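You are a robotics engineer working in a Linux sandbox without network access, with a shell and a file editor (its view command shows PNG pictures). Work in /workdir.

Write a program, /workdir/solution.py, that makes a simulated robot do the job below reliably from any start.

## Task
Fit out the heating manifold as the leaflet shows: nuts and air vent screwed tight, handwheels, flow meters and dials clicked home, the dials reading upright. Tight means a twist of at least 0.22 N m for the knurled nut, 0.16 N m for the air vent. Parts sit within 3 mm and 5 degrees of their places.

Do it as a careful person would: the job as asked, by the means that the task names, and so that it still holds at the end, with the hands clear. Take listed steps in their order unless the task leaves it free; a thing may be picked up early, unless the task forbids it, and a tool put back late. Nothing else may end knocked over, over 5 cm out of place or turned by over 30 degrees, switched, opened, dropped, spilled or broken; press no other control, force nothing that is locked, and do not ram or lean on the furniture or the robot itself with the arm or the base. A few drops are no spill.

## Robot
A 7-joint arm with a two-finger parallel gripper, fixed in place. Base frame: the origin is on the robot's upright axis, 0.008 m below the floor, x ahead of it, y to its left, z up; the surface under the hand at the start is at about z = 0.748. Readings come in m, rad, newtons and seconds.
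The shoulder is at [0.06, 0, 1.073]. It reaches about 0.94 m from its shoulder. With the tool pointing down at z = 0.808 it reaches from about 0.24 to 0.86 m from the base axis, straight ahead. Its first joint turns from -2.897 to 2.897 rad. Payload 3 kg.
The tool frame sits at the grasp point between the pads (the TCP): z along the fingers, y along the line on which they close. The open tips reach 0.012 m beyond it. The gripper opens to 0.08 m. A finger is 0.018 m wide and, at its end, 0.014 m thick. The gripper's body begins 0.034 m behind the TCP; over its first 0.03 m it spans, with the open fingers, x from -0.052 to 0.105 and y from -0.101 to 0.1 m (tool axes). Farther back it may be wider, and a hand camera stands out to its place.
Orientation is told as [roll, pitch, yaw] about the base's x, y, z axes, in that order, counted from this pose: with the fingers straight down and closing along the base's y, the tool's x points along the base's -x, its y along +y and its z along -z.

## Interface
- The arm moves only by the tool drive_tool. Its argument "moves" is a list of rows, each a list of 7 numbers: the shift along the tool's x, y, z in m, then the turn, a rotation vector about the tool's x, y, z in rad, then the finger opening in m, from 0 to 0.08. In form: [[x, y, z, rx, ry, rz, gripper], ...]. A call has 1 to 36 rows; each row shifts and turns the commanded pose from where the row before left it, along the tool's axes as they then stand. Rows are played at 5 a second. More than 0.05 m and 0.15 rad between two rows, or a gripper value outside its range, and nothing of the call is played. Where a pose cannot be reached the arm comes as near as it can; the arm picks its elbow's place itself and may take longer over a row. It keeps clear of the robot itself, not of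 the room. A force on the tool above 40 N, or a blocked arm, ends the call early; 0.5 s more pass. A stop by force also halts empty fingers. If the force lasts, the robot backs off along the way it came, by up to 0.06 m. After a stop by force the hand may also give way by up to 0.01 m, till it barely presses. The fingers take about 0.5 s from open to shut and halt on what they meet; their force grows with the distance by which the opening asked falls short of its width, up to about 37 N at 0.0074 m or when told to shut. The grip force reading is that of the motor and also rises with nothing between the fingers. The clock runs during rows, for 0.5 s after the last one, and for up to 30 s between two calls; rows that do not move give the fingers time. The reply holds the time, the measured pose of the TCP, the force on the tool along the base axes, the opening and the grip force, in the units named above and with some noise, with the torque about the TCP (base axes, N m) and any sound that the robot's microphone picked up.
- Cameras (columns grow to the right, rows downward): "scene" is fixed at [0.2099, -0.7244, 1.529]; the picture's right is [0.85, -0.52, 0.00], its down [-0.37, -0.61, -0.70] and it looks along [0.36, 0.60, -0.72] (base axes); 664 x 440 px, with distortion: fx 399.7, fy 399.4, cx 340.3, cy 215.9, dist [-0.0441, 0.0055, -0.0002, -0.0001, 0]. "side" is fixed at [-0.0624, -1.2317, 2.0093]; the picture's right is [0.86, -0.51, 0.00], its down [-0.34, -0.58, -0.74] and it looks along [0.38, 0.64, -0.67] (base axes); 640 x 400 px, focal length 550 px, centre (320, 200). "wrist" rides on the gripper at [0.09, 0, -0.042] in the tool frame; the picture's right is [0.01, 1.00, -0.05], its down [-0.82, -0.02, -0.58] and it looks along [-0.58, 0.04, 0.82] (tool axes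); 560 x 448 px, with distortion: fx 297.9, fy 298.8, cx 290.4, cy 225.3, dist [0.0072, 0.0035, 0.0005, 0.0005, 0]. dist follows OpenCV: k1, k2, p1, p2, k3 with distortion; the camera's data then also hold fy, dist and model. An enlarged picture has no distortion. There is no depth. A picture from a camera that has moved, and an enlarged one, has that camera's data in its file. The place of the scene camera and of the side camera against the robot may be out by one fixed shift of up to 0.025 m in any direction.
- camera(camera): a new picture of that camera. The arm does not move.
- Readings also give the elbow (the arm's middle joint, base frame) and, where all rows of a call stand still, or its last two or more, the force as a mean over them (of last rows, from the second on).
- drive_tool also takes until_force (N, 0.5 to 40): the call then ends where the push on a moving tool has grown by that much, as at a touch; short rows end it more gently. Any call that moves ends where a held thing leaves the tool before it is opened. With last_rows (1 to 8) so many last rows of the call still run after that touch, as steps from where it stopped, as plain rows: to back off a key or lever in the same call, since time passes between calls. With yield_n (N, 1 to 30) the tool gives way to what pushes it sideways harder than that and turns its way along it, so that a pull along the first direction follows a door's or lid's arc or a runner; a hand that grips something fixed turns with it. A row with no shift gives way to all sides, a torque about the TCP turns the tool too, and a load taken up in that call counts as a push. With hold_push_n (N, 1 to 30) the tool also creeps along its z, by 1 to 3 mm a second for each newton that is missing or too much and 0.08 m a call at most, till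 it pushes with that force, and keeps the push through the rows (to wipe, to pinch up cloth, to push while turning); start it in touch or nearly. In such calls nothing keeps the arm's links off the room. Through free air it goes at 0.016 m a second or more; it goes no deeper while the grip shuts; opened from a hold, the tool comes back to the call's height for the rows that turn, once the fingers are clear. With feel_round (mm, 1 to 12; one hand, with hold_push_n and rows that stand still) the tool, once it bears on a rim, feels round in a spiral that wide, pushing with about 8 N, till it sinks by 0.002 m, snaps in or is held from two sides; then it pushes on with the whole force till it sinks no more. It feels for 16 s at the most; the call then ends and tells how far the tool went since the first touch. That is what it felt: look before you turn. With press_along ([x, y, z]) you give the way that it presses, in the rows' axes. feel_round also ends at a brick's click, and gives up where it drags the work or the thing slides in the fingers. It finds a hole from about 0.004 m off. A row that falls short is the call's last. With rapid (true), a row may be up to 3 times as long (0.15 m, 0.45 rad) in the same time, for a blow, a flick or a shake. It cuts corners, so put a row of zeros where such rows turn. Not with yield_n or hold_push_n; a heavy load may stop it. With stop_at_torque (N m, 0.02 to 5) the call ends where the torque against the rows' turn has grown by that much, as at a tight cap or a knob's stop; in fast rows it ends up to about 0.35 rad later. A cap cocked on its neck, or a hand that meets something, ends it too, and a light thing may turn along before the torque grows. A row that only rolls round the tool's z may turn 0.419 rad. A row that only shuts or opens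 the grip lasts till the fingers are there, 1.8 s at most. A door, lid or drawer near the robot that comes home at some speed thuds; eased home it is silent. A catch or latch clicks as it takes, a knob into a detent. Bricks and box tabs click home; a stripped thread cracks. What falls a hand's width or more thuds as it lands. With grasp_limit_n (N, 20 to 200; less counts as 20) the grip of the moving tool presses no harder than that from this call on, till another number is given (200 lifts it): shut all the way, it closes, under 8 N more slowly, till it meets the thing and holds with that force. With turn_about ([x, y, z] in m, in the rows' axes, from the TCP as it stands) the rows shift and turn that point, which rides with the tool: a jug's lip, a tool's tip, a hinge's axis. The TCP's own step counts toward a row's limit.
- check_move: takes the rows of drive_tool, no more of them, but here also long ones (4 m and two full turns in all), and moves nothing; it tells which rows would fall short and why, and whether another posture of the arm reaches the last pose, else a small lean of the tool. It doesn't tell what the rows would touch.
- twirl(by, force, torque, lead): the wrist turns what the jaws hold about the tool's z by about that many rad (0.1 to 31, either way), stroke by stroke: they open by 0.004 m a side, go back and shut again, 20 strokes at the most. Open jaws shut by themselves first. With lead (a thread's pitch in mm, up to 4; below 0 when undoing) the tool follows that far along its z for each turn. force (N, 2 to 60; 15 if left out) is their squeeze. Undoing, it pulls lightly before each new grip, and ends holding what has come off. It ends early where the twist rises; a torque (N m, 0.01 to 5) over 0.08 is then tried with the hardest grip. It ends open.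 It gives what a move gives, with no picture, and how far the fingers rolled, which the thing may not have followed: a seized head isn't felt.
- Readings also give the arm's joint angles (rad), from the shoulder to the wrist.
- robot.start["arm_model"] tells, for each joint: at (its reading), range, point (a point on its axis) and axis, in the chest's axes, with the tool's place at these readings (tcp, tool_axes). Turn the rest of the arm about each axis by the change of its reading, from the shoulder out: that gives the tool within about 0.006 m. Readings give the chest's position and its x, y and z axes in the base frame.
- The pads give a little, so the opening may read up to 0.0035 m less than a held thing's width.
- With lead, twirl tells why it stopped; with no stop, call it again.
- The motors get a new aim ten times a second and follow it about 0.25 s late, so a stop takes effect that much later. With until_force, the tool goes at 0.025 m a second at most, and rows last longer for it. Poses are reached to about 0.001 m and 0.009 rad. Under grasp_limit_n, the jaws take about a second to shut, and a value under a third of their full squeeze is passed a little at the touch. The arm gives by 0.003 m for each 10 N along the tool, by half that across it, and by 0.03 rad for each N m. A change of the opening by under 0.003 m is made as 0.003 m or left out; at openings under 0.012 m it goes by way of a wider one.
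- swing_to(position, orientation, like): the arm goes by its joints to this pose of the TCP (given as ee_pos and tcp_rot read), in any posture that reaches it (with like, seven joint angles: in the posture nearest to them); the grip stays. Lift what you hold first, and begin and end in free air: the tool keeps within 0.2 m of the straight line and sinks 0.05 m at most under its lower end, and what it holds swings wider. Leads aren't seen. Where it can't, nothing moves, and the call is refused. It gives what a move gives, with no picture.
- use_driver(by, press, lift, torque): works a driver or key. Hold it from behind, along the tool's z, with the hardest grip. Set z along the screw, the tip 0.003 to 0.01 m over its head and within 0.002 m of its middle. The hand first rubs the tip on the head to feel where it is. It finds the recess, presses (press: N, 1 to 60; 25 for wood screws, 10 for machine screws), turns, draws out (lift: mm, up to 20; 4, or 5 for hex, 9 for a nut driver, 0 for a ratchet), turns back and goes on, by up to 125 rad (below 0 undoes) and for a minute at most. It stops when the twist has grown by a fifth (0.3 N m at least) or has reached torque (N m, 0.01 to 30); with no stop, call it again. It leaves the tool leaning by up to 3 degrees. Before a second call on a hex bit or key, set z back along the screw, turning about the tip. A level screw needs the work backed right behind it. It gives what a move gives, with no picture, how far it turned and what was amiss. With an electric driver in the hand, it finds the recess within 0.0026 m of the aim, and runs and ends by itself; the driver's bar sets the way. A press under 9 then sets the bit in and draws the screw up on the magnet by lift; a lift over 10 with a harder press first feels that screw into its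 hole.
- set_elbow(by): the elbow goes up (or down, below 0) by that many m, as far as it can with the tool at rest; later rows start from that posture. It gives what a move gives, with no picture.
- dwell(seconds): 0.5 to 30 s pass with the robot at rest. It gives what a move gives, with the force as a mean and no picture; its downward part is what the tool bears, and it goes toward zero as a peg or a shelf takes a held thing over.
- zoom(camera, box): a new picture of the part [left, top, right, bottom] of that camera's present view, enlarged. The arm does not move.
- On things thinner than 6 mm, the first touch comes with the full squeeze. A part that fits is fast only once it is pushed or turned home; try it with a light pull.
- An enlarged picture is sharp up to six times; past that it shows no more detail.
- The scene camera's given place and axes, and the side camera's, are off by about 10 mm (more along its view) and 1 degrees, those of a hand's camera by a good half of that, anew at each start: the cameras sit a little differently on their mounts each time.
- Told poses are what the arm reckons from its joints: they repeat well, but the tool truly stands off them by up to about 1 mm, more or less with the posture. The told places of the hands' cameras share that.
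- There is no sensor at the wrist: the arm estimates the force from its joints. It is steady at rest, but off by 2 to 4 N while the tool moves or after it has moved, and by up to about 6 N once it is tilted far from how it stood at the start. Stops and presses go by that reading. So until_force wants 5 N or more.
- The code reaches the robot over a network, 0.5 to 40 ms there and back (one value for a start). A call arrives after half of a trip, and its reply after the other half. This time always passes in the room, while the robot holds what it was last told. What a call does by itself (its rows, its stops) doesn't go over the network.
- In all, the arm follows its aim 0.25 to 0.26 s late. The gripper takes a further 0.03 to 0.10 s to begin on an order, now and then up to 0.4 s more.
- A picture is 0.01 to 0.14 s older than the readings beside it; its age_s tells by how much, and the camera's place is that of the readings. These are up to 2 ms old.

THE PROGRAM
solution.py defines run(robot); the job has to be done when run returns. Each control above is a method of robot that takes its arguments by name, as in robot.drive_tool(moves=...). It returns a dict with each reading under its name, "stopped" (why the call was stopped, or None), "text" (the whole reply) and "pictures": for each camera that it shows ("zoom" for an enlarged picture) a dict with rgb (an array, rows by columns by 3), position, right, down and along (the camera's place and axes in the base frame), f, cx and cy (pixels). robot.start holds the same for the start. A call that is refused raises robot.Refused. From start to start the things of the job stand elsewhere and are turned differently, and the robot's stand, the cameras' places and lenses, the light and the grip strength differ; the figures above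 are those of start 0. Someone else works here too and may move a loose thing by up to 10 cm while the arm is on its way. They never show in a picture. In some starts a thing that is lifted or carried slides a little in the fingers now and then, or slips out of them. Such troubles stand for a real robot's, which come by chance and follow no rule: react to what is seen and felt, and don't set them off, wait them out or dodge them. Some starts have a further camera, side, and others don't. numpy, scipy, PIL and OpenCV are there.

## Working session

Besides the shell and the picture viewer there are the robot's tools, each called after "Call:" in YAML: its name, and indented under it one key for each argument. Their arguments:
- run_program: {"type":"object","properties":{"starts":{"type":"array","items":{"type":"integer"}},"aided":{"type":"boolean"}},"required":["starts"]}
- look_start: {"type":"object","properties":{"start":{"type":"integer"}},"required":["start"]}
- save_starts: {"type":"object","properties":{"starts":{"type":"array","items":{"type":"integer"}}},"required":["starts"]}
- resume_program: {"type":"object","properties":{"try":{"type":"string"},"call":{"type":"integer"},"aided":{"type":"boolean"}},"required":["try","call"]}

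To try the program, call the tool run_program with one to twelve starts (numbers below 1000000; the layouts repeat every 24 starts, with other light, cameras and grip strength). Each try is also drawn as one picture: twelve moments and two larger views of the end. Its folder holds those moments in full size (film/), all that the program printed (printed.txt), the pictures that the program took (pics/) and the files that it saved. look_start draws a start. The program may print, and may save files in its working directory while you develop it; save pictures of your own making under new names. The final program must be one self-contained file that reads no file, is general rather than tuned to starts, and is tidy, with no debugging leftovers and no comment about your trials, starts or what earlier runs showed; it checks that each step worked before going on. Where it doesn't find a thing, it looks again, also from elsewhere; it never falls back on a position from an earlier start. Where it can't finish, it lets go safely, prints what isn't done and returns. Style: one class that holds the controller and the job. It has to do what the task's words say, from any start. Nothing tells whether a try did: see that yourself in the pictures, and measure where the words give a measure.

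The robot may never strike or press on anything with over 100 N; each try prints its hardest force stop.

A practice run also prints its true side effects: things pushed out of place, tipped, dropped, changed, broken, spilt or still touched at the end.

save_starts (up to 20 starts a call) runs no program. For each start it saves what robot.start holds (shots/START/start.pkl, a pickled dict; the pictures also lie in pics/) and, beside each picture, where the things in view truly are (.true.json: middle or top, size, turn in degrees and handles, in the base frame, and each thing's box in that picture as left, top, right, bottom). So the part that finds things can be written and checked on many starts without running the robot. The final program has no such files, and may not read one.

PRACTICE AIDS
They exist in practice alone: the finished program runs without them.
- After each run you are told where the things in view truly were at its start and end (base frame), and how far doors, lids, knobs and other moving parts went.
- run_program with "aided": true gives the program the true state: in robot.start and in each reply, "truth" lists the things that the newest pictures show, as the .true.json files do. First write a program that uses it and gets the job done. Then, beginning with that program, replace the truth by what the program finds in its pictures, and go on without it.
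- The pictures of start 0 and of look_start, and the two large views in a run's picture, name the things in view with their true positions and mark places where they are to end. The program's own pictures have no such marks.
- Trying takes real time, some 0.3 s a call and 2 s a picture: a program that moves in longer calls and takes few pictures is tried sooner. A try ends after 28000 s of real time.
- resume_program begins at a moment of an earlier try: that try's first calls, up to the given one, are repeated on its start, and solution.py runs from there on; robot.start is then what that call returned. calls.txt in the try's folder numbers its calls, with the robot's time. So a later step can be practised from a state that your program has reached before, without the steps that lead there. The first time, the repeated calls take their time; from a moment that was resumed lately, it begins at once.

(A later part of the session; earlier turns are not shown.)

```bash
cd /workdir && cat src/b_arm.py src/c_see.py
```

```text
class ManifoldFitter:
    """The controller and the job. A step that does not work raises RuntimeError."""

    def __init__(self, robot):
        self.robot = robot
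        self.finger_points = box_points(FINGER, 4.6) * MM
        self.hand_points = box_points(HAND, 10) * MM
        self.mount = np.zeros(6)                    # error of the wrist camera's told pose
        self.origin = ROUGH_BENCH * Z               # the manifold's foot, at bench height
        self.frame, self.scale = np.eye(3), MM      # its axes; metres per nominal millimetre
        self.fixtures, self.blocks = [], []         # convex solids on the bench
        self.parts, self.fitted = [], []
        self.tried = []                             # grips that came to nothing
        self.heights, self.spots = None, []
        self.held, self.jaws, self.clicked = None, WIDE_OPEN, False
        self.aim = np.zeros(3), DOWN                # the pose that the arm was last told to hold
        self.read(robot.start)
        wrist = robot.start['pictures']['wrist']
        self.camera = np.array([wrist['position'] - self.position, wrist['along']]) @ self.axes

    # ---- Moving the arm

    def read(self, reply):
        """Takes in the readings of a reply and notices when the held part has gone."""
        self.position = np.array(reply['ee_pos'], float)
        self.axes = Rotation.from_euler('xyz', reply['tcp_rot']).as_matrix() @ DOWN
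        self.joints = np.array(reply['joint angles'], float)
        self.opening = reply['opening']
        heard = str(reply.get('heard', ''))
        self.clicked = 'snap' in heard or self.clicked and 'pop' not in heard
        # Friction keeps the tool a little off its aim; any more means that the aim was reset.
        position, axes = self.aim
        self.aim = (np.where(np.abs(position - self.position) < 0.001, position, self.position),
                    axes if angle_between(axes, self.axes) < 0.015 else self.axes)
        if self.held and self.opening < 0.003:
            kind, self.held = self.held.kind, None
            raise RuntimeError(f'the {kind} slipped out of the fingers')
        return reply

    def move(self, position, axes=None, speed=0.15, rest=2, **options):
        """Drives the tool along a straight line; tells whether it was stopped on the way."""
        start, frame = self.aim
        axes = frame if axes is None else axes
        shift, twist = (position - start) @ frame, Rotation.from_matrix(frame.T @ axes).as_rotvec()
        count = max(np.linalg.norm(shift) / (0.2 * speed), np.linalg.norm(twist) / 0.12)
        count = int(np.clip(np.ceil(count), 1, 36 - rest))
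        rows, shifted, turned = [], np.zeros(3), np.zeros(3)
        for share in np.arange(1, count + 1) / count:
            # Rows are played to four decimals, so each makes up for the rounding before it.
            step = np.round(rotation(turned).T @ (shift * share - shifted), 4)
            spin = np.round(twist * share - turned, 4)
            shifted, turned = shifted + rotation(turned) @ step, turned + spin
            rows.append([*step.tolist(), *spin.tolist(), self.jaws])
        rows += [[0] * 6 + [self.jaws]] * rest
        self.aim = position, axes
        return bool(self.read(self.robot.drive_tool(moves=rows, **options))['stopped'])

    def go(self, position, axes=None, speed=0.15, within=0.003):
        """Moves through free air and corrects until the tool reads as being there."""
        for _ in range(3):
            if self.move(position, axes, speed):
                raise RuntimeError('the arm was stopped on its way')
            if np.linalg.norm(position - self.position) < within:
                return
        if np.linalg.norm(position - self.position) > within + 0.003:
            raise RuntimeError('the arm fell short of a pose')

    def feel_down(self, position, force=8, speed=0.012):
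        """Moves gently until something is touched; tells whether it was."""
        return self.move(position, speed=speed, rest=0, until_force=force)

    def feel_round(self):
        self.read(self.robot.drive_tool(moves=[[0] * 6 + [self.jaws]] * 5, hold_push_n=8,
                                        feel_round=5, press_along=(-self.axes[2]).tolist()))

    def set_jaws(self, opening):
        self.jaws = float(np.clip(opening, 0, WIDE_OPEN))
        return self.read(self.robot.drive_tool(moves=[[0] * 6 + [self.jaws]] * 2))

    def overhead(self, position, axes):
        """The place above a pose from which the hand and its load pass over everything."""
        hang = max(0.04, -(self.hand_points @ axes[2]).min())
        return np.r_[position[:2], max(position[2], self.origin[2] + TRAVEL_HEIGHT + hang)]

    def rise(self):
        target = self.overhead(self.position, self.axes)
        if target[2] > self.position[2] + 0.005:
            self.go(target, speed=0.12, within=0.02)

    def swing(self, posture):
        if not self.try_swing(posture):
            raise RuntimeError('the arm found no free way')

    def try_swing(self, posture):
        """Goes to a posture by the joints, by a higher or nearer way if the direct one is tight."""
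        end, lift = self.drawn_in(posture), np.array([0, -0.3, 0, 0, 0, 0, 0])
        for least, detour in itertools.product((5, 4, 3), range(8)):
            start = self.drawn_in(self.joints)
            middle = (start + end) / 2
            near = np.array([heading(forward(middle)[3]), -0.1, 0, 2.2, 0, 0.9, middle[6]])
            detours = [[], [middle + lift / 2], [middle + lift], [near], [start + lift, end + lift],
                       [near + lift], [start + lift, near, end + lift],
                       [start + lift, near + lift, end + lift]]
            stops = [start, *detours[detour], end]
            if min(map(self.swing_room, stops, stops[1:])) >= least:
                with contextlib.suppress(self.robot.Refused):
                    for last, joints in itertools.pairwise([self.joints, *stops, posture]):
                        if joints is not last:
                            self.swing_straight(joints)
                    return True
        return False

    def drawn_in(self, posture):
        """A posture itself or, if the hand is hemmed in there, a like one nearer to the base."""
        if self.swing_room(posture, posture) == len(MARGINS):
            return posture
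        position, axes = forward(posture)[:2]
        return min(inverse(position * [0.88, 0.88, 1] + 0.03 * Z, axes),
                   key=lambda other: np.abs(other - posture).max(), default=posture)

    def swing_straight(self, posture):
        """Turns all joints evenly to a posture, in legs over which the tool's path bends little."""
        for count in range(1, 7):
            stops = np.linspace(self.joints, posture, count + 1)
            paths = [forward(np.linspace(*leg, 20))[0] for leg in itertools.pairwise(stops)]
            if all(np.linalg.norm(path - np.linspace(path[0], path[-1], 20), axis=1).max() < 0.15
                   and path[:, 2].min() > path[[0, -1], 2].min() - 0.03 for path in paths):
                break
        for joints in stops[1:]:
            position, axes = forward(joints)[:2]
            angles = Rotation.from_matrix(axes @ DOWN).as_euler('xyz')
            reply = self.robot.swing_to(position=position.tolist(), orientation=angles.tolist(),
                                        like=joints.tolist())
            self.aim = position, axes
            if self.read(reply)['stopped']:
                raise RuntimeError('the arm was stopped in a swing')

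    def swing_room(self, start, end):
        """The least room round the hand and its load between two postures."""
        places, axes = forward(np.linspace(start, end, 40))[:2]
        points = np.r_[self.hand_points, box_points([(-40, 40, -55, 55, 0, 45)], 20) * MM]
        return self.room((rotated(points, axes) + places[:, None]).reshape(-1, 3))

    def hover(self, position, yaw, pitch=0.0):
        """Swings to a pose in free air, as near to the place and the yaw as the arm can."""
        for share, change in itertools.product((1, 0.9, 0.8), (0, 0.3, -0.3, 0.7, -0.7, 1.3, -1.3)):
            axes = turn(2, yaw + change) @ turn(1, pitch) @ DOWN
            reach = self.reach(position * [share, share, 1], axes, from_above=False)
            if (reach and self.swing_room(reach.posture, reach.posture) == len(MARGINS)
                    and self.try_swing(reach.posture)):
                break

    # ---- Pictures

    def look(self):
        return self.view_of(self.robot.camera(camera='wrist')['pictures']['wrist'])

    def visit(self, position, yaw, pitch=0.0):
        self.hover(position, yaw, pitch)
        self.set_jaws(WIDE_OPEN)
        return self.look()

    def view_of(self, picture):
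        """A picture freed of distortion, with its camera's pose and its edges."""
        lens = np.array([[picture['f'], 0, picture['cx'] - 0.5],
                         [0, picture.get('fy', picture['f']), picture['cy'] - 0.5], [0, 0, 1]])
        maps = cv2.initUndistortRectifyMap(lens, np.float64(picture.get('dist', np.zeros(5))),
                                           None, lens, picture['rgb'].shape[1::-1], cv2.CV_32FC1)
        rgb = cv2.remap(picture['rgb'], *maps, cv2.INTER_CUBIC, borderMode=cv2.BORDER_REPLICATE)
        axes = Rotation.from_matrix(np.c_[picture['right'], picture['down'], picture['along']])
        fingers = [(box_corners(box, 2) * MM + Y * self.opening / 2) * [1, side, 1]
                   for box in FINGER for side in (1, -1)]
        view = Record(rgb=rgb, lens=lens, told=(np.array(picture['position']), axes.as_matrix()),
                      edges=[edge_map(rgb, blur) for blur in (0.8, 2)],
                      fingers=[self.position + finger @ self.axes.T for finger in fingers])
        return self.remount(view)

    def remount(self, view):
        """Corrects a view's pose by what is known of the camera's mount."""
        eye, axes = view.told
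        view.eye, view.axes = eye + axes @ self.mount[:3], axes @ rotation(self.mount[3:])
        return view

    def classify(self, view, centre):
        """Gives each pixel its log odds for each material; none where known things show."""
        known = silhouette(view, view.fingers + self.fixtures + self.blocks
                           + [self.body(part) for part in self.fitted])
        known = cv2.dilate(np.uint8(known), np.ones((7, 7))) > 0
        pixels = np.dstack(np.indices(known.shape)[::-1])
        near = np.linalg.norm(unproject(view, pixels, centre[2]) - centre, axis=2) < 0.3
        bench = near & ~known if (near & ~known).sum() > 3000 else ~known
        tone = against_bench(view.rgb, bench)
        odds = np.dstack([-0.5 * (((tone - mean) / spread) ** 2).sum(2) - np.log(spread.prod())
                          for mean, spread in MATERIALS])
        bare = np.maximum(odds[..., BENCH], odds[..., SHADOW])
        floor = np.where(odds[..., BENCH] > 5, np.float32(-4), np.float32(-2))
        odds = np.maximum(odds - np.maximum(bare, -0.5)[..., None], floor[..., None])
        odds[..., BENCH] = odds[..., SHADOW] = np.clip(bare - 3, -4, 3)
        odds[known] = odds[[0, -1]] = odds[:, [0, -1]] = 0
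        view.odds = odds
        return view

    @staticmethod
    def drop_surroundings(view):
        """Takes the odds from all that runs out of the picture: floor, walls, other benches."""
        things = np.uint8(view.odds[..., BRASS:].max(2) > 0)
        _, labels = cv2.connectedComponents(cv2.erode(things, np.ones((5, 5))))
        outer = np.setdiff1d(np.r_[labels[[4, -5]].ravel(), labels[:, [4, -5]].ravel()], 0)
        view.odds[cv2.dilate(np.uint8(np.isin(labels, outer)), np.ones((9, 9))) > 0] = 0

    def blob(self, view, mask, size):
        """The pixel round which a mask is densest over a size in metres, and how dense."""
        blur = size * view.lens[0, 0] / (view.eye[2] - self.origin[2])
        _, density, _, pixel = cv2.minMaxLoc(cv2.GaussianBlur(np.float32(mask), (0, 0), blur))
        return density, np.array(pixel)

    @staticmethod
    def explain(views, solid):
        """Takes the odds from the pixels that a newly found thing accounts for."""
        for view in views:
            view.odds[cv2.dilate(np.uint8(silhouette(view, [solid])), np.ones((7, 7))) > 0] = 0

    def match_faces(self, views, faces, guess, span, slack=1):
        """Finds (x, y, yaw, scale) of a flat-faced thing by colour, then by its first face."""
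        corner, first, second, materials = map(np.array, zip(*faces))
        shares = (0.5 + np.arange(800)[:, None] * [0.7548777, 0.5698403]) % 1
        sides, normals = np.stack([first, second], 1), np.cross(first, second)
        points = corner[:, None] + shares @ sides
        corners = (corner[:, None] + [(0, 0), (1, 0), (1, 1), (0, 1)] @ sides).reshape(-1, 3)

        def placed(poses, shape):
            feet = np.insert(poses[:, :2], 2, self.origin[2], 1)
            return rotated(shape, turn(2, poses[:, 2])) * poses[:, 3, None, None] + feet[:, None]

        def evidence(poses, count=None):
            places = placed(poses, points[:, :count].reshape(-1, 3))
            total, places = 0, places.reshape(len(poses), len(faces), -1, 3)
            outward = rotated(normals, turn(2, poses[:, 2]))[..., None]
            for view in views:
                area = np.maximum(unit(view.eye - places) @ outward, 0)[..., 0]
                total = total + (area * odds_at(view, places, materials[:, None])).mean(2).sum(1)
            return total * (poses[:, 3] / MM) ** 2

        pose, _ = search(lambda poses: evidence(poses, 100), guess, span, 3000, rounds=5)
        pose, weight = search(evidence, pose, np.minimum(span, [0.02, 0.02, 0.08, 0.08 * MM]), 300)
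        rim = np.linspace(corners[:4], corners[[1, 2, 3, 0]], 40).reshape(-1, 3)
        along = np.tile(unit(corners[[1, 2, 3, 0]] - corners[:4]), (40, 1)) @ turn(2, pose[2]).T
        matches = [edge_match(view, placed(pose[None], rim)[0], along) for view in views]
        doubt = slack * np.minimum(span, [*[0.03 * first[0, 0] * MM] * 2, 0.03, 0.09 * MM])
        for coarse, share in ((True, 1), (False, 0.25)):
            pose, _ = search(lambda poses: sum(match(placed(poses, rim), coarse)
                                               for match in matches),
                             pose, doubt * share, 2000 * slack ** 2)
        return Record(pose=pose, evidence=weight, solid=placed(pose[None], corners)[0])

    def body(self, part, every=25):
        """Points on the surface of a part where it is now."""
        frame = facing(part.foot, part.axis, SHOULDER)
        return part.foot + skin(part.kind)[0][::every] @ frame.T * self.scale

    def outline(self, view, kind, foot, axis):
        """Points and tangents of the edges that a round thing shows in a view."""
        frame = facing(foot, axis, view.eye)
        eye = (view.eye - foot) @ frame / self.scale
        points, tangents = [], []
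< truncated lines 266-334 >
...,) = self.colour_evidence(view, kind, feet, axes)
        return Record(kind=kind, tilt=part.tilt, pose=part.pose + change, foot=feet[0],
                      axis=axes[0], evidence=evidence, edges=edges, colours=evidence / (area + 50),
                      merit=evidence * edges ** 3)

    def which_dial(self, view, foot):
        """Tells upright dials apart by whether the bezel is darker than the face."""
        ring = turn(2, np.linspace(0, 2 * np.pi, 60))[:, :, 0]
        rings = foot + np.array([12 * ring + 39 * Z, 20.7 * ring + 38 * Z]) * self.scale
        face, bezel = np.median(sample(view, view.rgb, rings), axis=(1, 2))
        return 'pressure gauge' if bezel < 0.7 * face else 'thermometer'

    def guess(self, view, pixel):
        """The three parts and resting poses that best explain what shows round a pixel."""
        fits = []
        for kind in filter(self.wanted, KINDS):
            for tilt in KINDS[kind].rests:
                (foot,), (axis,) = self.resting(kind, tilt, np.zeros((1, 3)))
                x, y, _ = unproject(view, pixel, foot[2] + axis[2] * middle_of(kind) * self.scale)
                lying = bool(tilt % 180)
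                fits.append(self.match_colours(view, kind, tilt, [x, y, 0], np.pi * lying))
                if lying:
                    reverse = fits[-1].pose + [0, 0, np.pi]
                    fits.append(self.match_colours(view, kind, tilt, reverse, 0.4))
        fits.sort(key=lambda part: -part.evidence)
        rivals = [part for part in fits[1:10] if part.evidence > 0.55 * fits[0].evidence]
        return sorted((self.match_edges(view, part) for part in fits[:1] + rivals),
                      key=lambda part: -part.merit)[:3]

    def identify(self, views, view, pixel, expected):
        """The part at a pixel of one view on which all views agree best; None if there is none."""
        guesses = self.guess(view, pixel)
        middle = self.body(guesses[0]).mean(0)
        guesses += [self.match_edges(view, part) for part in expected
                    if np.linalg.norm(part.pose[:2] - middle[:2]) < 0.025]
        around = middle + box_points([(-30, 30, -30, 30, 0, 0)], 6) * MM
        others = [other for other in views
                  if other is not view and (odds_at(other, around, BENCH) != 0).mean() > 0.6]
        for other in others:
            guesses += self.guess(other, project(other, middle))
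        distinct = {(part.kind, part.tilt, np.cos(part.pose[2]) > 0): part
                    for part in sorted(guesses, key=lambda part: part.merit)}

        def rating(sightings):
            foreseen = any(part.axis @ sightings[0].axis > 0.9 for part in expected)
            return sum(part.merit for part in sightings) * (1 + 0.15 * foreseen)

        best = max(([self.match_edges(other, part) for other in [view, *others]]
                    for part in distinct.values()), key=rating)
        return max(filter(self.credible, best), key=lambda part: part.merit, default=None)

    def wanted(self, kind):
        """How many parts of a kind are still to be fitted."""
        return KINDS[kind].count - sum(part.kind == kind for part in self.fitted)

    def stands_alone(self, solid):
        """Whether a solid lies mostly clear of the things that are known to be there."""
        own, *others = (cv2.convexHull(np.float32(points[:, :2] / MM)) for points in
                        [solid, *map(self.body, self.parts), *self.fixtures, *self.blocks])
        overlap = sum(max(cv2.intersectConvexConvex(own, other)[0], 0) for other in others)
        return overlap < 0.35 * cv2.contourArea(own)

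    def credible(self, part):
        return (part.evidence > 300 and part.colours > 0.5 and part.edges + part.colours / 10 > 1
                and self.stands_alone(self.body(part)))

    def find_parts(self, views, view, centre, reach, expected=()):
        """Adds to the loose parts all others that one of the views shows round a point."""
        pixels = np.dstack(np.indices(view.rgb.shape[:2])[::-1])
        ground = unproject(view, pixels, self.origin[2] + 0.015)
        untried = np.linalg.norm((ground - centre)[..., :2], axis=2) < reach
        for _ in range(25):
            density, pixel = self.blob(view, untried & (view.odds[..., BRASS:].max(2) > 2), 0.007)
            if density < 0.25:
                break
            untried &= np.linalg.norm(ground - ground[pixel[1], pixel[0]], axis=2) > 0.015
            if part := self.identify(views, view, pixel, expected):
                self.parts.append(part)
                self.explain(views, self.body(part))

    # ---- Finding the manifold and the things round it

    def find_manifold(self):
        """Spots the manifold in any picture and returns a view of it from above."""
        given = (self.view_of(picture) for picture in self.robot.start['pictures'].values())
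        swept = (self.visit(turn(2, yaw) @ [0.45, 0, self.origin[2] + 0.36], yaw)
                 for yaw in (0, 0.7, -0.7))
        for view in itertools.chain(given, swept):
            centre = unproject(view, view.lens[:2, 2], self.origin[2])
            found = self.match_faces([self.classify(view, centre)], MANIFOLD_FACES,
                                     [*centre[:2], heading(centre) - np.pi / 2, MM],
                                     [0.22, 0.22, 0.6, 0])
            x, y, yaw, _ = found.pose
            if found.evidence < 20000 or not 0.4 < np.hypot(x, y) < 0.85:
                continue
            centre = np.array([x, y, self.origin[2]])
            view = self.visit(centre + 0.33 * Z, yaw - np.pi / 2, 0.6)
            found = self.match_faces([self.classify(view, centre)], MANIFOLD_FACES, found.pose,
                                     [0.08, 0.08, 0.1, 0.1 * MM])
            if found.evidence > 60000:
                self.origin[:2], self.scale = found.pose[:2], found.pose[3]
                self.frame = turn(2, found.pose[2])
                return view
        raise RuntimeError('the manifold was not found')

    def on_manifold(self, points):
        return self.origin + np.asarray(points) @ self.frame.T * self.scale

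    def sight_sockets(self, view):
        """Which sockets a view shows, and the pixels of the middles of their rims."""
        feet = self.on_manifold(SOCKETS)
        points, tangents = (np.concatenate(column)[::3] for column in
                            zip(*(self.outline(view, 'socket', foot, Z) for foot in feet)))
        match = edge_match(view, points, tangents)

        def moved(changes, shape):
            turned = rotated(shape - self.origin, turn(2, changes[:, 3]))
            return turned + self.origin + changes[:, None, :3]

        change, _ = search(lambda changes: match(moved(changes, points), coarse=True),
                           np.zeros(4), [0.018, 0.018, 0.025, 0.02], 6000)
        change, _ = search(lambda changes: match(moved(changes, points)),
                           change, [0.002, 0.002, 0.004, 0.01], 600)
        feet, scores = map(np.array, zip(*(self.centre_on_edges(view, 'socket', foot, 0.0015)
                                           for foot in moved(change[None], feet)[0])))
        rims = project(view, feet + RIM * self.scale * Z)
        return Record(told=view.told, lens=view.lens, sockets=SOCKETS[scores > 0.7],
                      pixels=rims[scores > 0.7])

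    def adjust(self, sightings):
        """Solves for the manifold's pose and size and the camera's mount; gives pixel errors."""
        prior = np.r_[self.origin[:2], ROUGH_BENCH, heading(self.frame[:, 0]), 1, np.zeros(6)]
        spread = np.array([1, 1, 0.01, 1, 0.1, 0.005, 0.005, 0.012, 0.01, 0.01, 0.01])

        def errors(state):
            self.origin, self.frame = state[:3].copy(), turn(2, state[3])
            self.scale, self.mount = state[4] * MM, state[5:].copy()
            return np.concatenate([project(self.remount(seen),
                                           self.on_manifold(seen.sockets + RIM * Z)) - seen.pixels
                                   for seen in sightings]).ravel()

        best = least_squares(lambda state: np.r_[errors(state) / 0.7, (state - prior) / spread],
                             prior, loss='soft_l1', x_scale=spread)
        return errors(best.x)

    def calibrate(self, overview):
        """Looks at the sockets from all round, the hand upright and then pitched for height."""
        upright = [(0, 0, 0.14, np.pi), (0, 0, 0.14, 1.6), (0, -0.05, 0.22, 0), (0, 0, 0.14, -1.3),
                   (0, 0, 0.14, 0), (0, 0, 0.18, 0.8), (0, 0, 0.18, 2.4), (0, -0.03, 0.18, -0.6)]
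        pitched = [(0.13, 0, 0.34, -1.57), (-0.13, 0, 0.34, 1.57), (-0.11, -0.05, 0.33, 2.4),
                   (0.11, -0.05, 0.33, -2.4)]
        sightings = [self.sight_sockets(overview)]
        self.adjust(sightings)
        for stations, pitch, needed in ((upright, 0, 6), (pitched, 1.15, 8)):
            for *place, yaw in stations:
                view = self.visit(self.origin + self.frame @ place,
                                  heading(self.frame[:, 1]) + yaw, pitch)
                sightings.append(self.sight_sockets(view))
                errors, count = self.adjust(sightings), sightings[-1].pixels.size
                if count < 8 or np.median(np.abs(errors[-count:])) > 1.5:
                    sightings.pop()
                    self.adjust(sightings)
                if len(sightings) == needed:
                    break
            else:
                raise RuntimeError('the views of the manifold do not agree')

    def survey(self, attempt=0):
        """Looks over the bench from above and finds all loose things; each attempt elsewhere."""
        self.rise()
        shift, views = (0, 0.07, -0.07)[attempt % 3], []
        for x, y, pitch in [(0, 0, 0.7), (-0.33, 0, 0.75), (-0.32, -0.16, 0.6),
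                            (0, -0.18, 0.6), (0.32, -0.16, 0.6), (0.33, 0, 0.75)]:
            position = self.origin + self.frame @ [x + shift, y, 0.33]
            position[:2] *= max(1, NEAREST_LOOKOUT / np.linalg.norm(position[:2]))
            yaw = heading(self.frame[:, 1] + unit(position * [1, 1, 0])) + np.pi
            views.append(self.visit(position, yaw, pitch))
        self.take_stock(views)

    def take_stock(self, views):
        """Finds the leaflet, the wooden blocks and the parts in views from above."""
        self.blocks, self.parts = [], []
        for view in views:
            self.classify(view, (self.origin + np.r_[view.eye[:2], self.origin[2]]) / 2)
        if len(self.fixtures) == len(MANIFOLD):
            guess = [*self.on_manifold([0, 300, 0])[:2], heading(self.frame[:, 0]), MM]
            span = [0.15, 0.15, 0.25, 0.07 * MM]
            leaflet = self.match_faces(views, LEAFLET_FACES, guess, span, slack=2)
            self.fixtures.append(leaflet.solid)
            self.explain(views, leaflet.solid)
        for view in views:
            self.drop_surroundings(view)
        self.find_blocks(views)
        for view in views:
            self.find_parts(views, view, self.origin, 0.68)
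        self.map_obstacles()

    def find_blocks(self, views):
        """Finds the wooden blocks, starting from wherever the most wood shows."""
        untried = views * 2
        while untried:
            blobs = [self.blob(view, view.odds[..., WOOD] > 2, 0.04) for view in untried]
            index = np.argmax([density for density, _ in blobs])
            view, (density, pixel) = untried.pop(index), blobs[index]
            if density < 0.12:
                break
            guess = [*unproject(view, pixel, self.origin[2] + 0.02)[:2], 0, self.scale]
            block = max((self.match_faces(views, faces, guess, [0.09, 0.09, np.pi / 2, 0])
                         for faces in BLOCK_FACES), key=lambda found: found.evidence)
            if block.evidence > 18000 and self.stands_alone(block.solid):
                self.blocks.append(block.solid)
                self.explain(views, block.solid)

    def read_labels(self, view):
        """The handwheels in the order of the colours of the circuits' labels."""
        label = box_points([(-20, 20, LABEL_Y - 7, LABEL_Y + 7, 8, 8)], 1)

        def agreement(order):
            return sum((odds_at(view, self.on_manifold(label + x * X), WHEEL_COLOURS[name]) > 0)
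                       .sum() for x, name in zip(CIRCUITS, order))
        return max(itertools.permutations(WHEEL_COLOURS), key=agreement)

    def read_dial(self, view, kind, foot):
        """The heading of the top of an upright dial's scale, from its red needle at zero."""
        hub = foot + PROFILES[kind][-1][1] * self.scale * Z
        size = np.array(view.rgb.shape[1::-1])
        middle = np.clip(project(view, hub), size / 7, size * 6 / 7)
        box = np.int32(np.r_[middle - size / 7, middle + size / 7]).tolist()
        close = self.view_of(self.robot.zoom(camera='wrist', box=box)['pictures']['zoom'])
        redness = np.log(np.float32(close.rgb) + 20) @ np.float32([1, -0.5, -0.5])
        redness = cv2.GaussianBlur(redness, (0, 0), 2)
        needle = np.arange(3, 14, 0.25)[:, None] * X

        def score(lines):
            left, on, right = (
                sample(close, redness, hub + self.scale * rotated(
                    needle + (lines[:, 1, None, None] + aside) * Y,
                    turn(2, lines[:, 0] + NEEDLE_FROM_UP))) for aside in (-2, 0, 2))
            return (on - np.maximum(left, right)).mean(1)

        (up, _), contrast = search(score, [0, 0], [np.pi, 2.5], 3000, rounds=10)
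        if contrast < 0.06:
            raise RuntimeError(f'the needle of the {kind} was not seen')
        return up

    def inspect(self, target, views):
        """Adds a close view of a part and its neighbours; returns the nearest one of its kind."""
        view = self.classify(self.look(), target.foot)
        views.append(view)
        known, self.parts = [part for part in self.parts if part is not target], []
        for part in sorted(known, key=lambda part: np.linalg.norm(part.foot - view.eye)):
            near = np.linalg.norm(part.foot - target.foot) < 0.12
            if near and in_picture(view, self.body(part)).all():
                again = self.match_edges(view, part)
                if again.colours < -1:
                    continue
                part = again if self.credible(again) else part
            self.parts.append(part)
            self.explain([view], self.body(part))
        self.find_parts(views, view, target.foot, 0.13, [target])
        found = [part for part in self.parts
                 if part.kind == target.kind and in_picture(view, self.body(part)).mean() > 0.7]
        if not found:
            raise RuntimeError(f'the {target.kind} is not where it was thought to be')
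        part = min(found, key=lambda part: np.linalg.norm(part.pose[:2] - target.pose[:2]))
        if part.kind in DIALS and part.tilt == 0:
            part.up = self.read_dial(view, part.kind, part.foot)
        return part
```

```bash
cd /workdir && cat src/d_plan.py
```

```text
    # ---- Planning

    def cells(self, points):
        """Rows and columns of the height map under points."""
        index = np.int32((points[..., :2] - self.origin[:2] + MAP_REACH) / CELL + 0.5)
        index = np.clip(index, 0, int(2 * MAP_REACH / CELL))
        return index[..., 1], index[..., 0]

    def map_obstacles(self, *without, extra=()):
        """Maps the height of things above the bench, but for some parts; picks free spots."""
        heights = np.zeros((int(2 * MAP_REACH / CELL) + 1,) * 2, np.float32)
        slices = []
        for solid in self.fixtures + self.blocks:
            first, second = np.triu_indices(len(solid))
            points = np.linspace(solid[first], solid[second], 50).reshape(-1, 3)
            levels = np.arange(solid[:, 2].max(), solid[:, 2].min(), -0.005)
            slices += [(level, points[points[:, 2] > level - 0.008]) for level in levels]
        for level, points in sorted(slices, key=lambda item: item[0]):
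            hull = cv2.convexHull(np.stack(self.cells(points)[::-1], 1))
            cv2.fillConvexPoly(heights, hull, level - self.origin[2])
        for part in [*self.parts, *self.fitted, *extra]:
            if not any(part is other for other in without):
                points = self.body(part, every=1)
                np.maximum.at(heights, self.cells(points), points[:, 2] - self.origin[2])
        self.heights = []
        for margin in MARGINS:
            disc = cv2.getStructuringElement(cv2.MORPH_ELLIPSE, (2 * round(margin / CELL) + 1,) * 2)
            self.heights.append(cv2.dilate(heights + np.float32(margin) * (heights > 0), disc))
        space = cv2.distanceTransform(np.uint8(heights == 0), cv2.DIST_L2, 3) * CELL
        spots = self.origin + box_points([(-350, 350, -230, -50, 0, 0)], 20) @ self.frame.T * MM
        strain = np.interp(np.linalg.norm(spots[:, :2], axis=1),
                           [0.3, 0.41, 0.5, 1], [0.24, 0.018, 0, 0.1])
        merit = np.minimum(space[self.cells(spots)], 0.15) - strain
        for part in without:
            merit -= 0.1 * np.linalg.norm(spots - part.foot, axis=1)
        self.spots = []
        for _ in range(4):
            self.spots.append(spots[merit.argmax()])
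            merit[np.linalg.norm(spots - self.spots[-1], axis=1) < 0.07] = -1

    def room(self, points):
        """How many of the margins lie between these points and the obstacles."""
        if self.heights is None:
            return len(MARGINS)
        cells, levels = self.cells(points), points[:, 2] - self.origin[2]
        return next((count for count in range(len(MARGINS), 0, -1)
                     if (levels > self.heights[count - 1][cells]).all()), 0)

    def fingers(self, opening):
        finger = self.finger_points + Y * opening / 2
        return np.r_[finger, finger * [1, -1, 1]]

    def hand_room(self, position, axes, opening):
        """The room round the hand, from 0 (touching) to 5; its body needs more than a finger."""
        fingers = self.room(position + self.fingers(opening) @ axes.T)
        return fingers and min(fingers + 2,
                               self.room(position - 0.003 * Z + self.hand_points @ axes.T))

    def reach(self, position, axes, from_above=True):
        """The best posture in which to come to a pose, and its cost; None if there is none."""
        postures = inverse(position, axes)
        starts = inverse(self.overhead(position, axes), axes) if from_above else postures
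        if not len(postures) or not len(starts):
            return None
        _, _, elbows, wrists = forward(postures)
        slack = np.minimum(postures - JOINT_RANGE[:, 0], JOINT_RANGE[:, 1] - postures)
        costs = (np.abs(postures) @ [0, 0, 0.5, 0, 0.35, 0, 0]
                 + 3 * np.maximum(0.4 - slack, 0).sum(1)
                 + np.maximum([1, 0.25] - postures[:, [3, 5]], 0) @ [3, 2])
        ball = unit(box_points([(-1, 1, -1, 1, -1, -0.1)], 0.5)) * 0.065
        changes = np.abs(postures[:, None] - starts).max(2)
        for index in [index for index in np.argsort(costs) if changes[index].min() < 0.9][:6]:
            links = np.r_[np.linspace(elbows[index], wrists[index], 6),
                          [position - WRIST_TO_TOOL[2] * axes[:, 2]]]
            if self.room((links[:, None] + ball).reshape(-1, 3)) > 3:
                return Record(posture=starts[changes[index].argmin()], cost=costs[index])
        return None

    def grip(self, part, axes, level, width, gap, shift=(0, 0, 0)):
        """The tool round a part at some level of its axis, but no lower than the bench allows."""
        opening = min(width + 2 * gap, WIDE_OPEN)
        position = part.foot + part.axis * level * self.scale + axes @ shift
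        depth = np.abs(axes[2]) @ [0.009, opening / 2 + 0.014, FINGERTIP]
        position = position + unit(Z - axes[:, 1] * axes[2, 1]) * max(
            0, self.origin[2] + depth + 0.002 - position[2])
        cost = (angle_between(self.axes, axes) > 0.35) + sum(
            4 if angle_between(other.axes, axes) < 0.5 else 2
            for other in self.tried if np.linalg.norm(other.position - position) < 0.015)
        return Record(kind=part.kind, tilt=part.tilt, position=position, axes=axes, level=level,
                      opening=opening, width=width, foot=(part.foot - position) @ axes,
                      axis=part.axis @ axes, cost=cost)

    def contact(self, grip, low, high):
        """How many millimetres of a stretch of the part's axis lie between the pads."""
        band = grip.foot + np.arange(low + 0.5, high)[:, None] * grip.axis * self.scale
        return between_pads(band).sum()

    def grips(self, part):
        """Grips in which the pads hold a resting part squarely, free of obstacles or not."""
        holds = [(2 * radius, *band) for radius, *band in KINDS[part.kind].holds]
        if part.tilt % 180:
            ways = list(itertools.product((0, 180), (0, 8, -8, 16, -16), holds))
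            bearing, half = part.pose[2], PROFILES[part.kind][-1][1] / 2
            if abs(part.tilt - 90) < 20:    # lying about level, it can be held end to end too
                ways += [(yaw, 0, (2 * half, half - 4, half + 4, half)) for yaw in (90, 270)]
        else:
            ways = itertools.product((np.arange(FACETS) + 0.5) * 360 / FACETS, (0,), holds)
            bearing = getattr(part, 'up', heading(self.frame[:, 1]))
        for (yaw, roll, (width, low, high, level)), pitch, gap in itertools.product(
                ways, range(-50, 51, 5), (0.007, 0.003)):
            axes = (rotation(part.axis * np.radians(roll)) @ turn(2, bearing + np.radians(yaw))
                    @ turn(1, np.radians(pitch)) @ DOWN)
            grip = self.grip(part, axes, level, width * self.scale, gap)
            contact, grip.up = self.contact(grip, low, high), turn(2, bearing) @ X @ axes
            grip.cost += (0.15 * max(0, 12 - contact) + abs(roll) / 12 + abs(pitch) / 60
                          + 0.7 * (gap < 0.005))
            if contact >= 5:
                yield grip

    def pinches(self, part):
        """Makeshift grips from any side on any stretch of a part, which may swing round in them."""
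        random, length = np.random.default_rng(0), PROFILES[part.kind][-1][1]
        body, attitudes = self.body(part, every=10), []
        for yaw, roll, pitch in random.uniform(-1, 1, (10000, 3)) * [np.pi, 0.75, 1.2]:
            axes = turn(2, yaw) @ turn(0, roll * abs(roll)) @ turn(1, pitch) @ DOWN
            near = body.mean(0) + 0.006 * (Z - axes[:, 2])
            if self.room(near + self.hand_points @ axes.T) and len(inverse(near, axes)):
                attitudes.append((axes, 5 * roll ** 2 + 0.7 * pitch ** 2))
        for (axes, cost), (along, across, back, gap) in zip(itertools.cycle(attitudes),
                                                            random.uniform(-1, 1, (15000, 4))):
            skew = abs(part.axis @ axes[:, 1])
            level = length / 2 * (1 + along * (1 - skew ** 2))
            shift = np.array([0.006 * across, 0, -0.008 * abs(back)])
            points = (body - part.foot - part.axis * level * self.scale) @ axes - shift
            sides = points[between_pads(points), 1]
            if len(sides) >= 10:
                shift[1] = (sides.min() + sides.max()) / 2
                grip = self.grip(part, axes, level, np.ptp(sides), 0.006 + 0.004 * gap, shift)
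                contact = self.contact(grip, 0, length)
                grip.cost += (cost + 0.15 * max(0, 12 - contact) + 6 * skew * np.sqrt(1 - skew ** 2)
                              + along ** 2 + across ** 2 + back ** 2)
                if contact >= 5:
                    yield grip

    def placing(self, grip, target):
        """The best pose in which a grip brings its part to a seat, or at some tilt to the bench.

        A target has the part's foot (None for any free spot), its tilt (None for as it lay) and
        the degrees by which it may fall short of that tilt, to tip the rest of the way by itself.
        """
        lean = np.arctan2(grip.axis[0], -grip.axis[2])
        if target.tilt is None:
            attitude, tilt = grip.axes, grip.tilt
        else:
            tilt = target.tilt + target.short
            attitude = turn(1, lean - np.copysign(np.radians(tilt), lean)) @ DOWN
        yaws = np.radians(np.arange(-180, 180, 20))
        if target.foot is not None and grip.kind in DIALS:
            yaws = [-heading(attitude @ grip.up)]
        for spot in self.spots if target.foot is None else [target.foot]:
            if (target.foot is None and target.tilt in (None, grip.tilt)
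                    and np.linalg.norm(spot - grip.position) < 0.08):
                continue
            options = []
            for yaw in yaws:
                axes = turn(2, heading(self.frame[:, 1]) + yaw) @ attitude
                foot, cost = spot, 0.25 * abs(yaw) + min(10 * abs(lean), 1)
                if target.foot is None:
                    pose = np.r_[spot[:2], heading(axes @ grip.axis)]
                    (foot,), (axis,) = self.resting(grip.kind, tilt, pose[None])
                    cost = 1 - axis @ unit(spot * [1, 1, 0]) if target.tilt != 0 else 0
                position = foot - axes @ grip.foot
                if position[2] + (self.hand_points @ axes[2]).min() < self.origin[2] + 0.002:
                    return None
                room = self.hand_room(position, axes, grip.width + 0.012)
                reach = room and self.reach(position, axes)
                if reach:
                    options.append(Record(position=position, axes=axes, posture=reach.posture,
                                          cost=cost + reach.cost + 0.8 * (5 - room), target=target))
            if options:
                return min(options, key=lambda option: option.cost)
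        return None

    @staticmethod
    def suits(grip, target):
        """Whether a grip is of the sort that can serve a target."""
        lean = np.degrees(np.arccos(np.clip(-grip.axis[2], -1, 1)))
        if target.tilt is None:
            return True
        if abs(grip.axis[1]) > 0.5:
            return False
        if target.foot is None:
            return abs(lean - target.tilt - target.short) < 76
        return lean < 81 and grip.level > 30 if grip.kind in SLENDER else lean < 1

    def grip_room(self, grip):
        """The room round the hand in a grip; none if the arm cannot reach it."""
        if not hasattr(grip, 'room'):
            room = self.hand_room(grip.position, grip.axes, grip.opening)
            grip.reach = room and self.reach(grip.position, grip.axes)
            grip.room = room if grip.reach else 0
        return grip.room

    def access(self, part, *without, extra=()):
        """The room for the best grip on a part, as far as more of it matters."""
        self.map_obstacles(part, *without, extra=extra)
        grips = sorted(self.grips(part), key=lambda grip: grip.cost)
        return next((least for least in (3, 2, 1)
                     if any(self.grip_room(grip) >= least for grip in grips)), 0)

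    def hemmed_in(self, part, goal):
        """Whether a part will be hard to get at once the goal's part has been fitted."""
        later = self.access(part, extra=[goal])
        return later < 3 and (later < self.access(part)
                              or self.access(part, *self.parts, extra=[goal]) < 2)

    def cheapest(self, part, targets, rooms, pinch=False):
        """The cheapest grip and placing for the most room and the first target that have any."""
        self.map_obstacles(part, extra=[Record(**vars(part))] if pinch else [])
        grips = sorted((self.pinches if pinch else self.grips)(part), key=lambda grip: grip.cost)
        for least, target in itertools.product(rooms, targets):
            best = None
            for grip in grips:
                if (not self.suits(grip, target) or best and grip.cost > best.cost
                        or self.grip_room(grip) < least):
                    continue
                cost = grip.cost + grip.reach.cost + 0.8 * (5 - grip.room)
                place = not (best and cost > best.cost) and self.placing(grip, target)
                if place and not (best and cost + place.cost > best.cost):
                    best = Record(part=part, grip=grip, place=place, cost=cost + place.cost)
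            if best:
                best.room = 0 if pinch else least
                best.cost += 10 * (target.foot is None) + 20 * (4 - best.room)
                return best
        return None

    def plan(self, part, goal):
        """A grip and a target for a part: the goal if possible, else a better lie on the bench."""
        if part.tilt == 180:
            targets = [Record(foot=None, tilt=90, short=short) for short in (0, 5, 10, 15)]
        else:
            targets = [Record(foot=None, tilt=0, short=short)
                       for short in range(0, KINDS[part.kind].rocks + 1, 5)]
        aside = Record(foot=None, tilt=None, short=0)
        targets = [goal, *targets, aside] if part.kind == goal.kind else [aside, *targets]
        return (self.cheapest(part, targets, (4, 3, 2))
                or self.cheapest(part, [aside], (3, 2, 1), pinch=True))

    def review_surplus(self, needed):
        """Of a kind that was seen too often, one is the needed part mistaken, or none at all."""
        missing = all(part.kind != needed for part in self.parts)
        for kind in KINDS:
            alike = [part for part in self.parts if part.kind == kind]
            surplus = sorted(alike, key=lambda part: -part.edges)[self.wanted(kind):]
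            if surplus and missing:
                for part in alike:
                    part.kind = needed
            else:
                faint = [id(part) for part in surplus if part.edges < 0.85]
                self.parts = [part for part in self.parts if id(part) not in faint]

    def choose(self, goal):
        """The plan for the next part to take: one for the goal, unless another must go first."""
        def near(foot):
            return [part for part in self.parts if 0 < np.linalg.norm(part.foot - foot) < 0.22]

        self.review_surplus(goal.kind)
        for part in near(goal.foot):
            if self.hemmed_in(part, goal) and (plan := self.plan(part, goal)):
                return plan
        parts = [part for part in self.parts if part.kind == goal.kind]
        best = min(filter(None, (self.plan(part, goal) for part in parts)),
                   key=lambda plan: plan.cost, default=None)
        room = best.room if best else 0
        for part in parts if room < 3 else []:
            for other in near(part.foot):
                if self.access(part, other) > room and (plan := self.plan(other, goal)):
                    return plan
        return best

    def lookout(self, part, grip):
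        """A place on the way to a grip from which the camera looks steeply down on the part."""
        top = self.overhead(grip.position, grip.axes)
        eye, along = self.camera @ grip.axes.T
        for distance, steep in itertools.product((0.125, 0.15, 0.175, 0.2), (0.33, 0.2, 0.05)):
            steps = np.arange(0.015, distance, CELL)[:, None]
            tilt = unit(np.cross(-along, Z)) * min(steep, np.arccos(min(-along[2], 1)))
            sight = self.body(part).mean(0) - steps * (rotation(tilt) @ along)
            position = sight[-1] - eye
            above = np.r_[top[:2], position[2]]
            way = np.r_[np.linspace(top, position, 8), np.linspace(position, above, 8)]
            postures = inverse(position, grip.axes)
            easy = (np.abs(postures - grip.reach.posture).max(1) < 0.7) & (postures[:, 3] > 0.75)
            if (easy.any() and position[2] > self.origin[2] + 0.085 and self.room(sight) > 1
                    and all(self.hand_room(point, grip.axes, grip.opening) > 4 for point in way)):
                return position
        return top
```

```bash
cd /workdir && cat src/e_job.py
```

```text
    # ---- Taking and setting down

    def approach(self, goal):
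        """Brings the hand over the next part until a close look bears out a plan for it."""
        plan, views = self.choose(goal), []
        for _ in range(4):
            if not plan:
                break
            self.map_obstacles(plan.part)
            self.rise()
            self.tried.append(plan.grip)
            self.swing(plan.grip.reach.posture)
            self.set_jaws(plan.grip.opening)
            self.go(self.lookout(plan.part, plan.grip), plan.grip.axes)
            part = self.inspect(plan.part, views)
            self.tried.pop()
            moved = np.linalg.norm(part.pose[:2] - plan.part.pose[:2]) > 0.03
            plan = self.plan(part, goal)
            if plan and not moved and angle_between(self.axes, plan.grip.axes) < 0.35:
                return plan
        raise RuntimeError(f'no {goal.kind} was found that the fingers can get at')

    def take(self, plan):
        """Lowers the open fingers round a part, closes them on it and lifts it."""
        part, grip = plan.part, plan.grip
        anyhow = plan.place.target.tilt is None     # it is only to be moved aside
        self.jaws = grip.opening
        self.tried.append(grip)
        self.go(np.r_[grip.position[:2], self.position[2]], grip.axes, speed=0.08, within=0.0012)
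        if self.feel_down(grip.position, force=10, speed=0.025):
            raise RuntimeError(f'the fingers met something beside the {grip.kind}')
        self.set_jaws(0)
        grip.foot[::2] = ((part.foot - self.position) @ self.axes)[::2]
        if not (0.004 if anyhow else grip.width - 0.005) < self.opening < grip.width + 0.003:
            self.set_jaws(grip.opening)
            raise RuntimeError(f'the fingers did not close on the {grip.kind}')
        self.parts = [other for other in self.parts if other is not part]
        self.held, opening = self.tried.pop(), self.opening
        self.rise()
        if self.opening < opening - 0.0009 and not anyhow:
            self.feel_down(grip.position, force=8, speed=0.025)
            self.release()
            raise RuntimeError(f'the {grip.kind} slid to the edge of the pads')

    def carry(self, place, above):
        """Carries the held part to some height above its place."""
        self.swing(place.posture)
        self.go(place.position + above * Z, place.axes, speed=0.1)

    def release(self):
        self.held = None
        self.set_jaws(self.opening + 0.013)
        self.rise()

    def set_down(self, place):
        """Puts the held part on the bench and notes how it should now lie."""
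        grip, target = self.held, place.target
        self.carry(place, 0.035)
        self.feel_down(place.position - 0.004 * Z, force=6, speed=0.008)
        axis = self.axes @ grip.axis
        middle = self.position + self.axes @ grip.foot + axis * middle_of(grip.kind) * self.scale
        tilt = grip.tilt if target.tilt is None else target.tilt
        pose = np.r_[middle[:2], heading(axis)]
        (foot,), (axis,) = self.resting(grip.kind, tilt, pose[None])
        self.parts += [Record(kind=grip.kind, tilt=tilt, pose=pose, foot=foot, axis=axis, edges=1)]
        self.release()

    # ---- Fitting

    def foot_height(self, grip):
        """The height of the gripped part's foot above the bench, in nominal millimetres."""
        return (self.position + self.axes @ grip.foot - self.origin)[2] / self.scale

    def enclosed(self):
        """Whether something keeps the held part from moving either way along the closing line."""
        position, blocked = self.position, []
        for side in (0.006, -0.006):
            blocked.append(self.feel_down(position + side * self.axes[:, 1], force=6, speed=0.008))
            self.move(position, speed=0.02)
        return all(blocked)

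    def enter(self, place):
        """Lowers the held part onto its seat, feeling round for it if it stops on a rim."""
        grip, kind = self.held, KINDS[self.held.kind]
        self.carry(place, (kind.meet - kind.home + 22) * self.scale)
        base, self.clicked = place.position - kind.home * self.scale * Z, False
        for aside in (0, 0.003, -0.003):
            start = base + unit(np.cross(place.axes[:, 1], Z)) * aside
            self.go(start + (kind.meet + 10) * self.scale * Z, place.axes, 0.03, within=0.001)
            self.feel_down(start + (kind.home - 1) * self.scale * Z, force=7)
            for felt in range(4):
                if felt:
                    self.feel_round()
                off = np.linalg.norm((self.position - start)[:2])
                # A part that has slid in the fingers reads high, but the seat keeps it in place.
                allowance = 4 if felt and off < 0.002 else 0
                if off < 0.0065 and self.foot_height(grip) < kind.entered + allowance:
                    # One that was taken lying slides across its axis and can miss the seat.
                    if grip.tilt and not self.enclosed():
                        raise RuntimeError(f'the {grip.kind} came down beside its seat')
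                    return
                if off > 0.004:
                    break
            self.go(np.r_[self.position[:2], base[2] + (kind.meet + 10) * self.scale], speed=0.03)
        raise RuntimeError(f'the {grip.kind} did not go onto its seat')

    def withstands(self, twist):
        """Whether the part between the open fingers stands up to a twist before they slip."""
        for _ in range(6):
            turned = self.robot.drive_tool(moves=[[0] * 7] * 2 + [[0, 0, 0, 0, 0, 0.02, 0]] * 5)
            if turned['moment'][2] - self.set_jaws(self.jaws)['moment'][2] > twist:
                return True
        return False

    def screw_tight(self):
        """Turns the held part until the twist has risen, and checks that it ran down first."""
        grip, kind, self.held = self.held, KINDS[self.held.kind], None
        level = self.origin[2] + (kind.home + kind.holds[0][3] + 2) * self.scale
        position = np.r_[(self.position + self.axes @ grip.foot)[:2], level]
        rolled = stops = 0
        self.set_jaws(grip.width + 0.012)
        for _ in range(9):
            unwind = np.clip(self.joints[6] - STROKE_START, -3, 3)
            self.go(position, turn(2, heading(-self.axes[:, 0]) + unwind) @ DOWN, speed=0.03)
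            reply = self.read(self.robot.twirl(by=float(np.clip(27 - rolled, 6, 17)), force=25,
                                               torque=SCREW_TWIST, lead=1.5))
            rolled, stops = rolled + reply['fingers rolled'], stops + bool(reply['stopped'])
            tight = ('twist' in str(reply['stopped'])
                     or rolled > 24 and self.withstands(1.15 * kind.twist))
            if tight or stops == 3:
                break
        self.set_jaws(self.jaws)
        self.rise()
        if not tight or rolled < 10:
            raise RuntimeError(f'the {grip.kind} did not screw down tight')

    def set_upright(self, seat):
        """Leaves the held dial in its socket, turned until it is seen to read upright."""
        grip = self.held
        for tolerance in (2, 2, 3, 3, 4, 4):
            position = seat - self.axes @ grip.foot if self.clicked else self.position
            self.release()
            up = self.read_dial(self.look(), grip.kind, position + self.axes @ grip.foot)
            error = heading(turn(2, -up) @ self.frame[:, 1])
            if abs(error) < np.radians(4 if self.clicked else tolerance):
                return
            if self.feel_down(position, force=10, speed=0.025):
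                break
            self.set_jaws(0)
            self.held = grip
            if self.clicked:    # it went home too early, and turns only once out of its catch
                self.move(position + 0.013 * Z, speed=0.01)
                if self.clicked:
                    self.release()
                    break
                self.feel_down(position + 0.006 * Z, force=6, speed=0.006)
            self.move(self.position, turn(2, error) @ self.axes)
        raise RuntimeError(f'the {grip.kind} does not read upright')

    def click_home(self, seat):
        """Presses the held part until it clicks, if need be with the closed fingertips."""
        kind = self.held.kind
        if kind in DIALS:
            self.set_upright(seat)
        else:
            self.feel_down(self.position - 0.018 * Z, force=28, speed=0.006)
            self.release()
        top = seat + PROFILES[kind][-1][1] * self.scale * Z
        for force in (28, 34):
            if not self.clicked:
                self.hover(self.overhead(top, DOWN), heading(-self.axes[:, 0]))
                self.set_jaws(0)
                self.go(top + (FINGERTIP + 0.02) * Z, within=0.001)
                self.feel_down(top - 0.008 * Z, force=force, speed=0.006)
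                self.rise()
        if not self.clicked:
            raise RuntimeError(f'the {kind} did not click')

    def fit(self, kind, station):
        """Fetches a part and fixes it at its station; after a mishap it looks the bench over."""
        goal = Record(kind=kind, foot=self.on_manifold([*station, KINDS[kind].home]), axis=Z,
                      tilt=0, short=0)
        mishaps = surveys = 0
        for _ in range(30):
            try:
                if surveys < mishaps:
                    self.empty_hand()
                    self.survey(mishaps)
                    surveys = mishaps
                plan = self.approach(goal)
                self.take(plan)
                if plan.place.target is goal:
                    self.enter(plan.place)
                    break
                self.set_down(plan.place)
            except (RuntimeError, self.robot.Refused):
                mishaps += 1
                if mishaps == 10:
                    raise
        else:
            raise RuntimeError(f'the {kind} could not be taken the right way round')
        if KINDS[kind].fixing == 'thread':
            self.screw_tight()
        elif KINDS[kind].fixing == 'click':
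            self.click_home(goal.foot)
        else:
            self.release()
        self.fitted.append(goal)

    def empty_hand(self):
        """Lifts the hand clear and puts down what it holds, if need be where it came from."""
        self.rise()
        if self.held:
            grip, target = self.held, Record(foot=None, tilt=None, short=0)
            self.set_down(self.placing(grip, target) or Record(
                position=grip.position, axes=grip.axes, posture=grip.reach.posture, target=target))

    # ---- The job

    def prepare(self):
        """Finds the manifold and all parts; returns the handwheels in the circuits' order."""
        overview = self.find_manifold()
        self.calibrate(overview)
        wheels = self.read_labels(self.remount(overview))
        self.fixtures = [self.on_manifold(box_corners(box)) for box in MANIFOLD]
        self.survey()
        return wheels

    def run(self):
        steps = []
        try:
            wheels = self.prepare()
            steps += [(kind, (x, REAR)) for kind in ('valve insert', 'knurled nut')
                      for x in CIRCUITS]
            steps += [('air vent', (VENT_X, REAR))]
            steps += [(kind, (x, REAR)) for kind, x in zip(wheels, CIRCUITS)]
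            steps += [('flow meter', (x, FRONT)) for x in CIRCUITS]
            steps += [(kind, (DIAL_X, y)) for kind, y in zip(DIALS, (REAR, FRONT))]
            for step in steps:
                self.fit(*step)
        except (RuntimeError, self.robot.Refused) as trouble:
            left = ', '.join(kind for kind, _ in steps[len(self.fitted):]) or 'all parts'
            print(f'Stopped because {trouble}. Not fitted: {left}.')
            with contextlib.suppress(RuntimeError, self.robot.Refused):
                self.empty_hand()


def run(robot):
    ManifoldFitter(robot).run()
```

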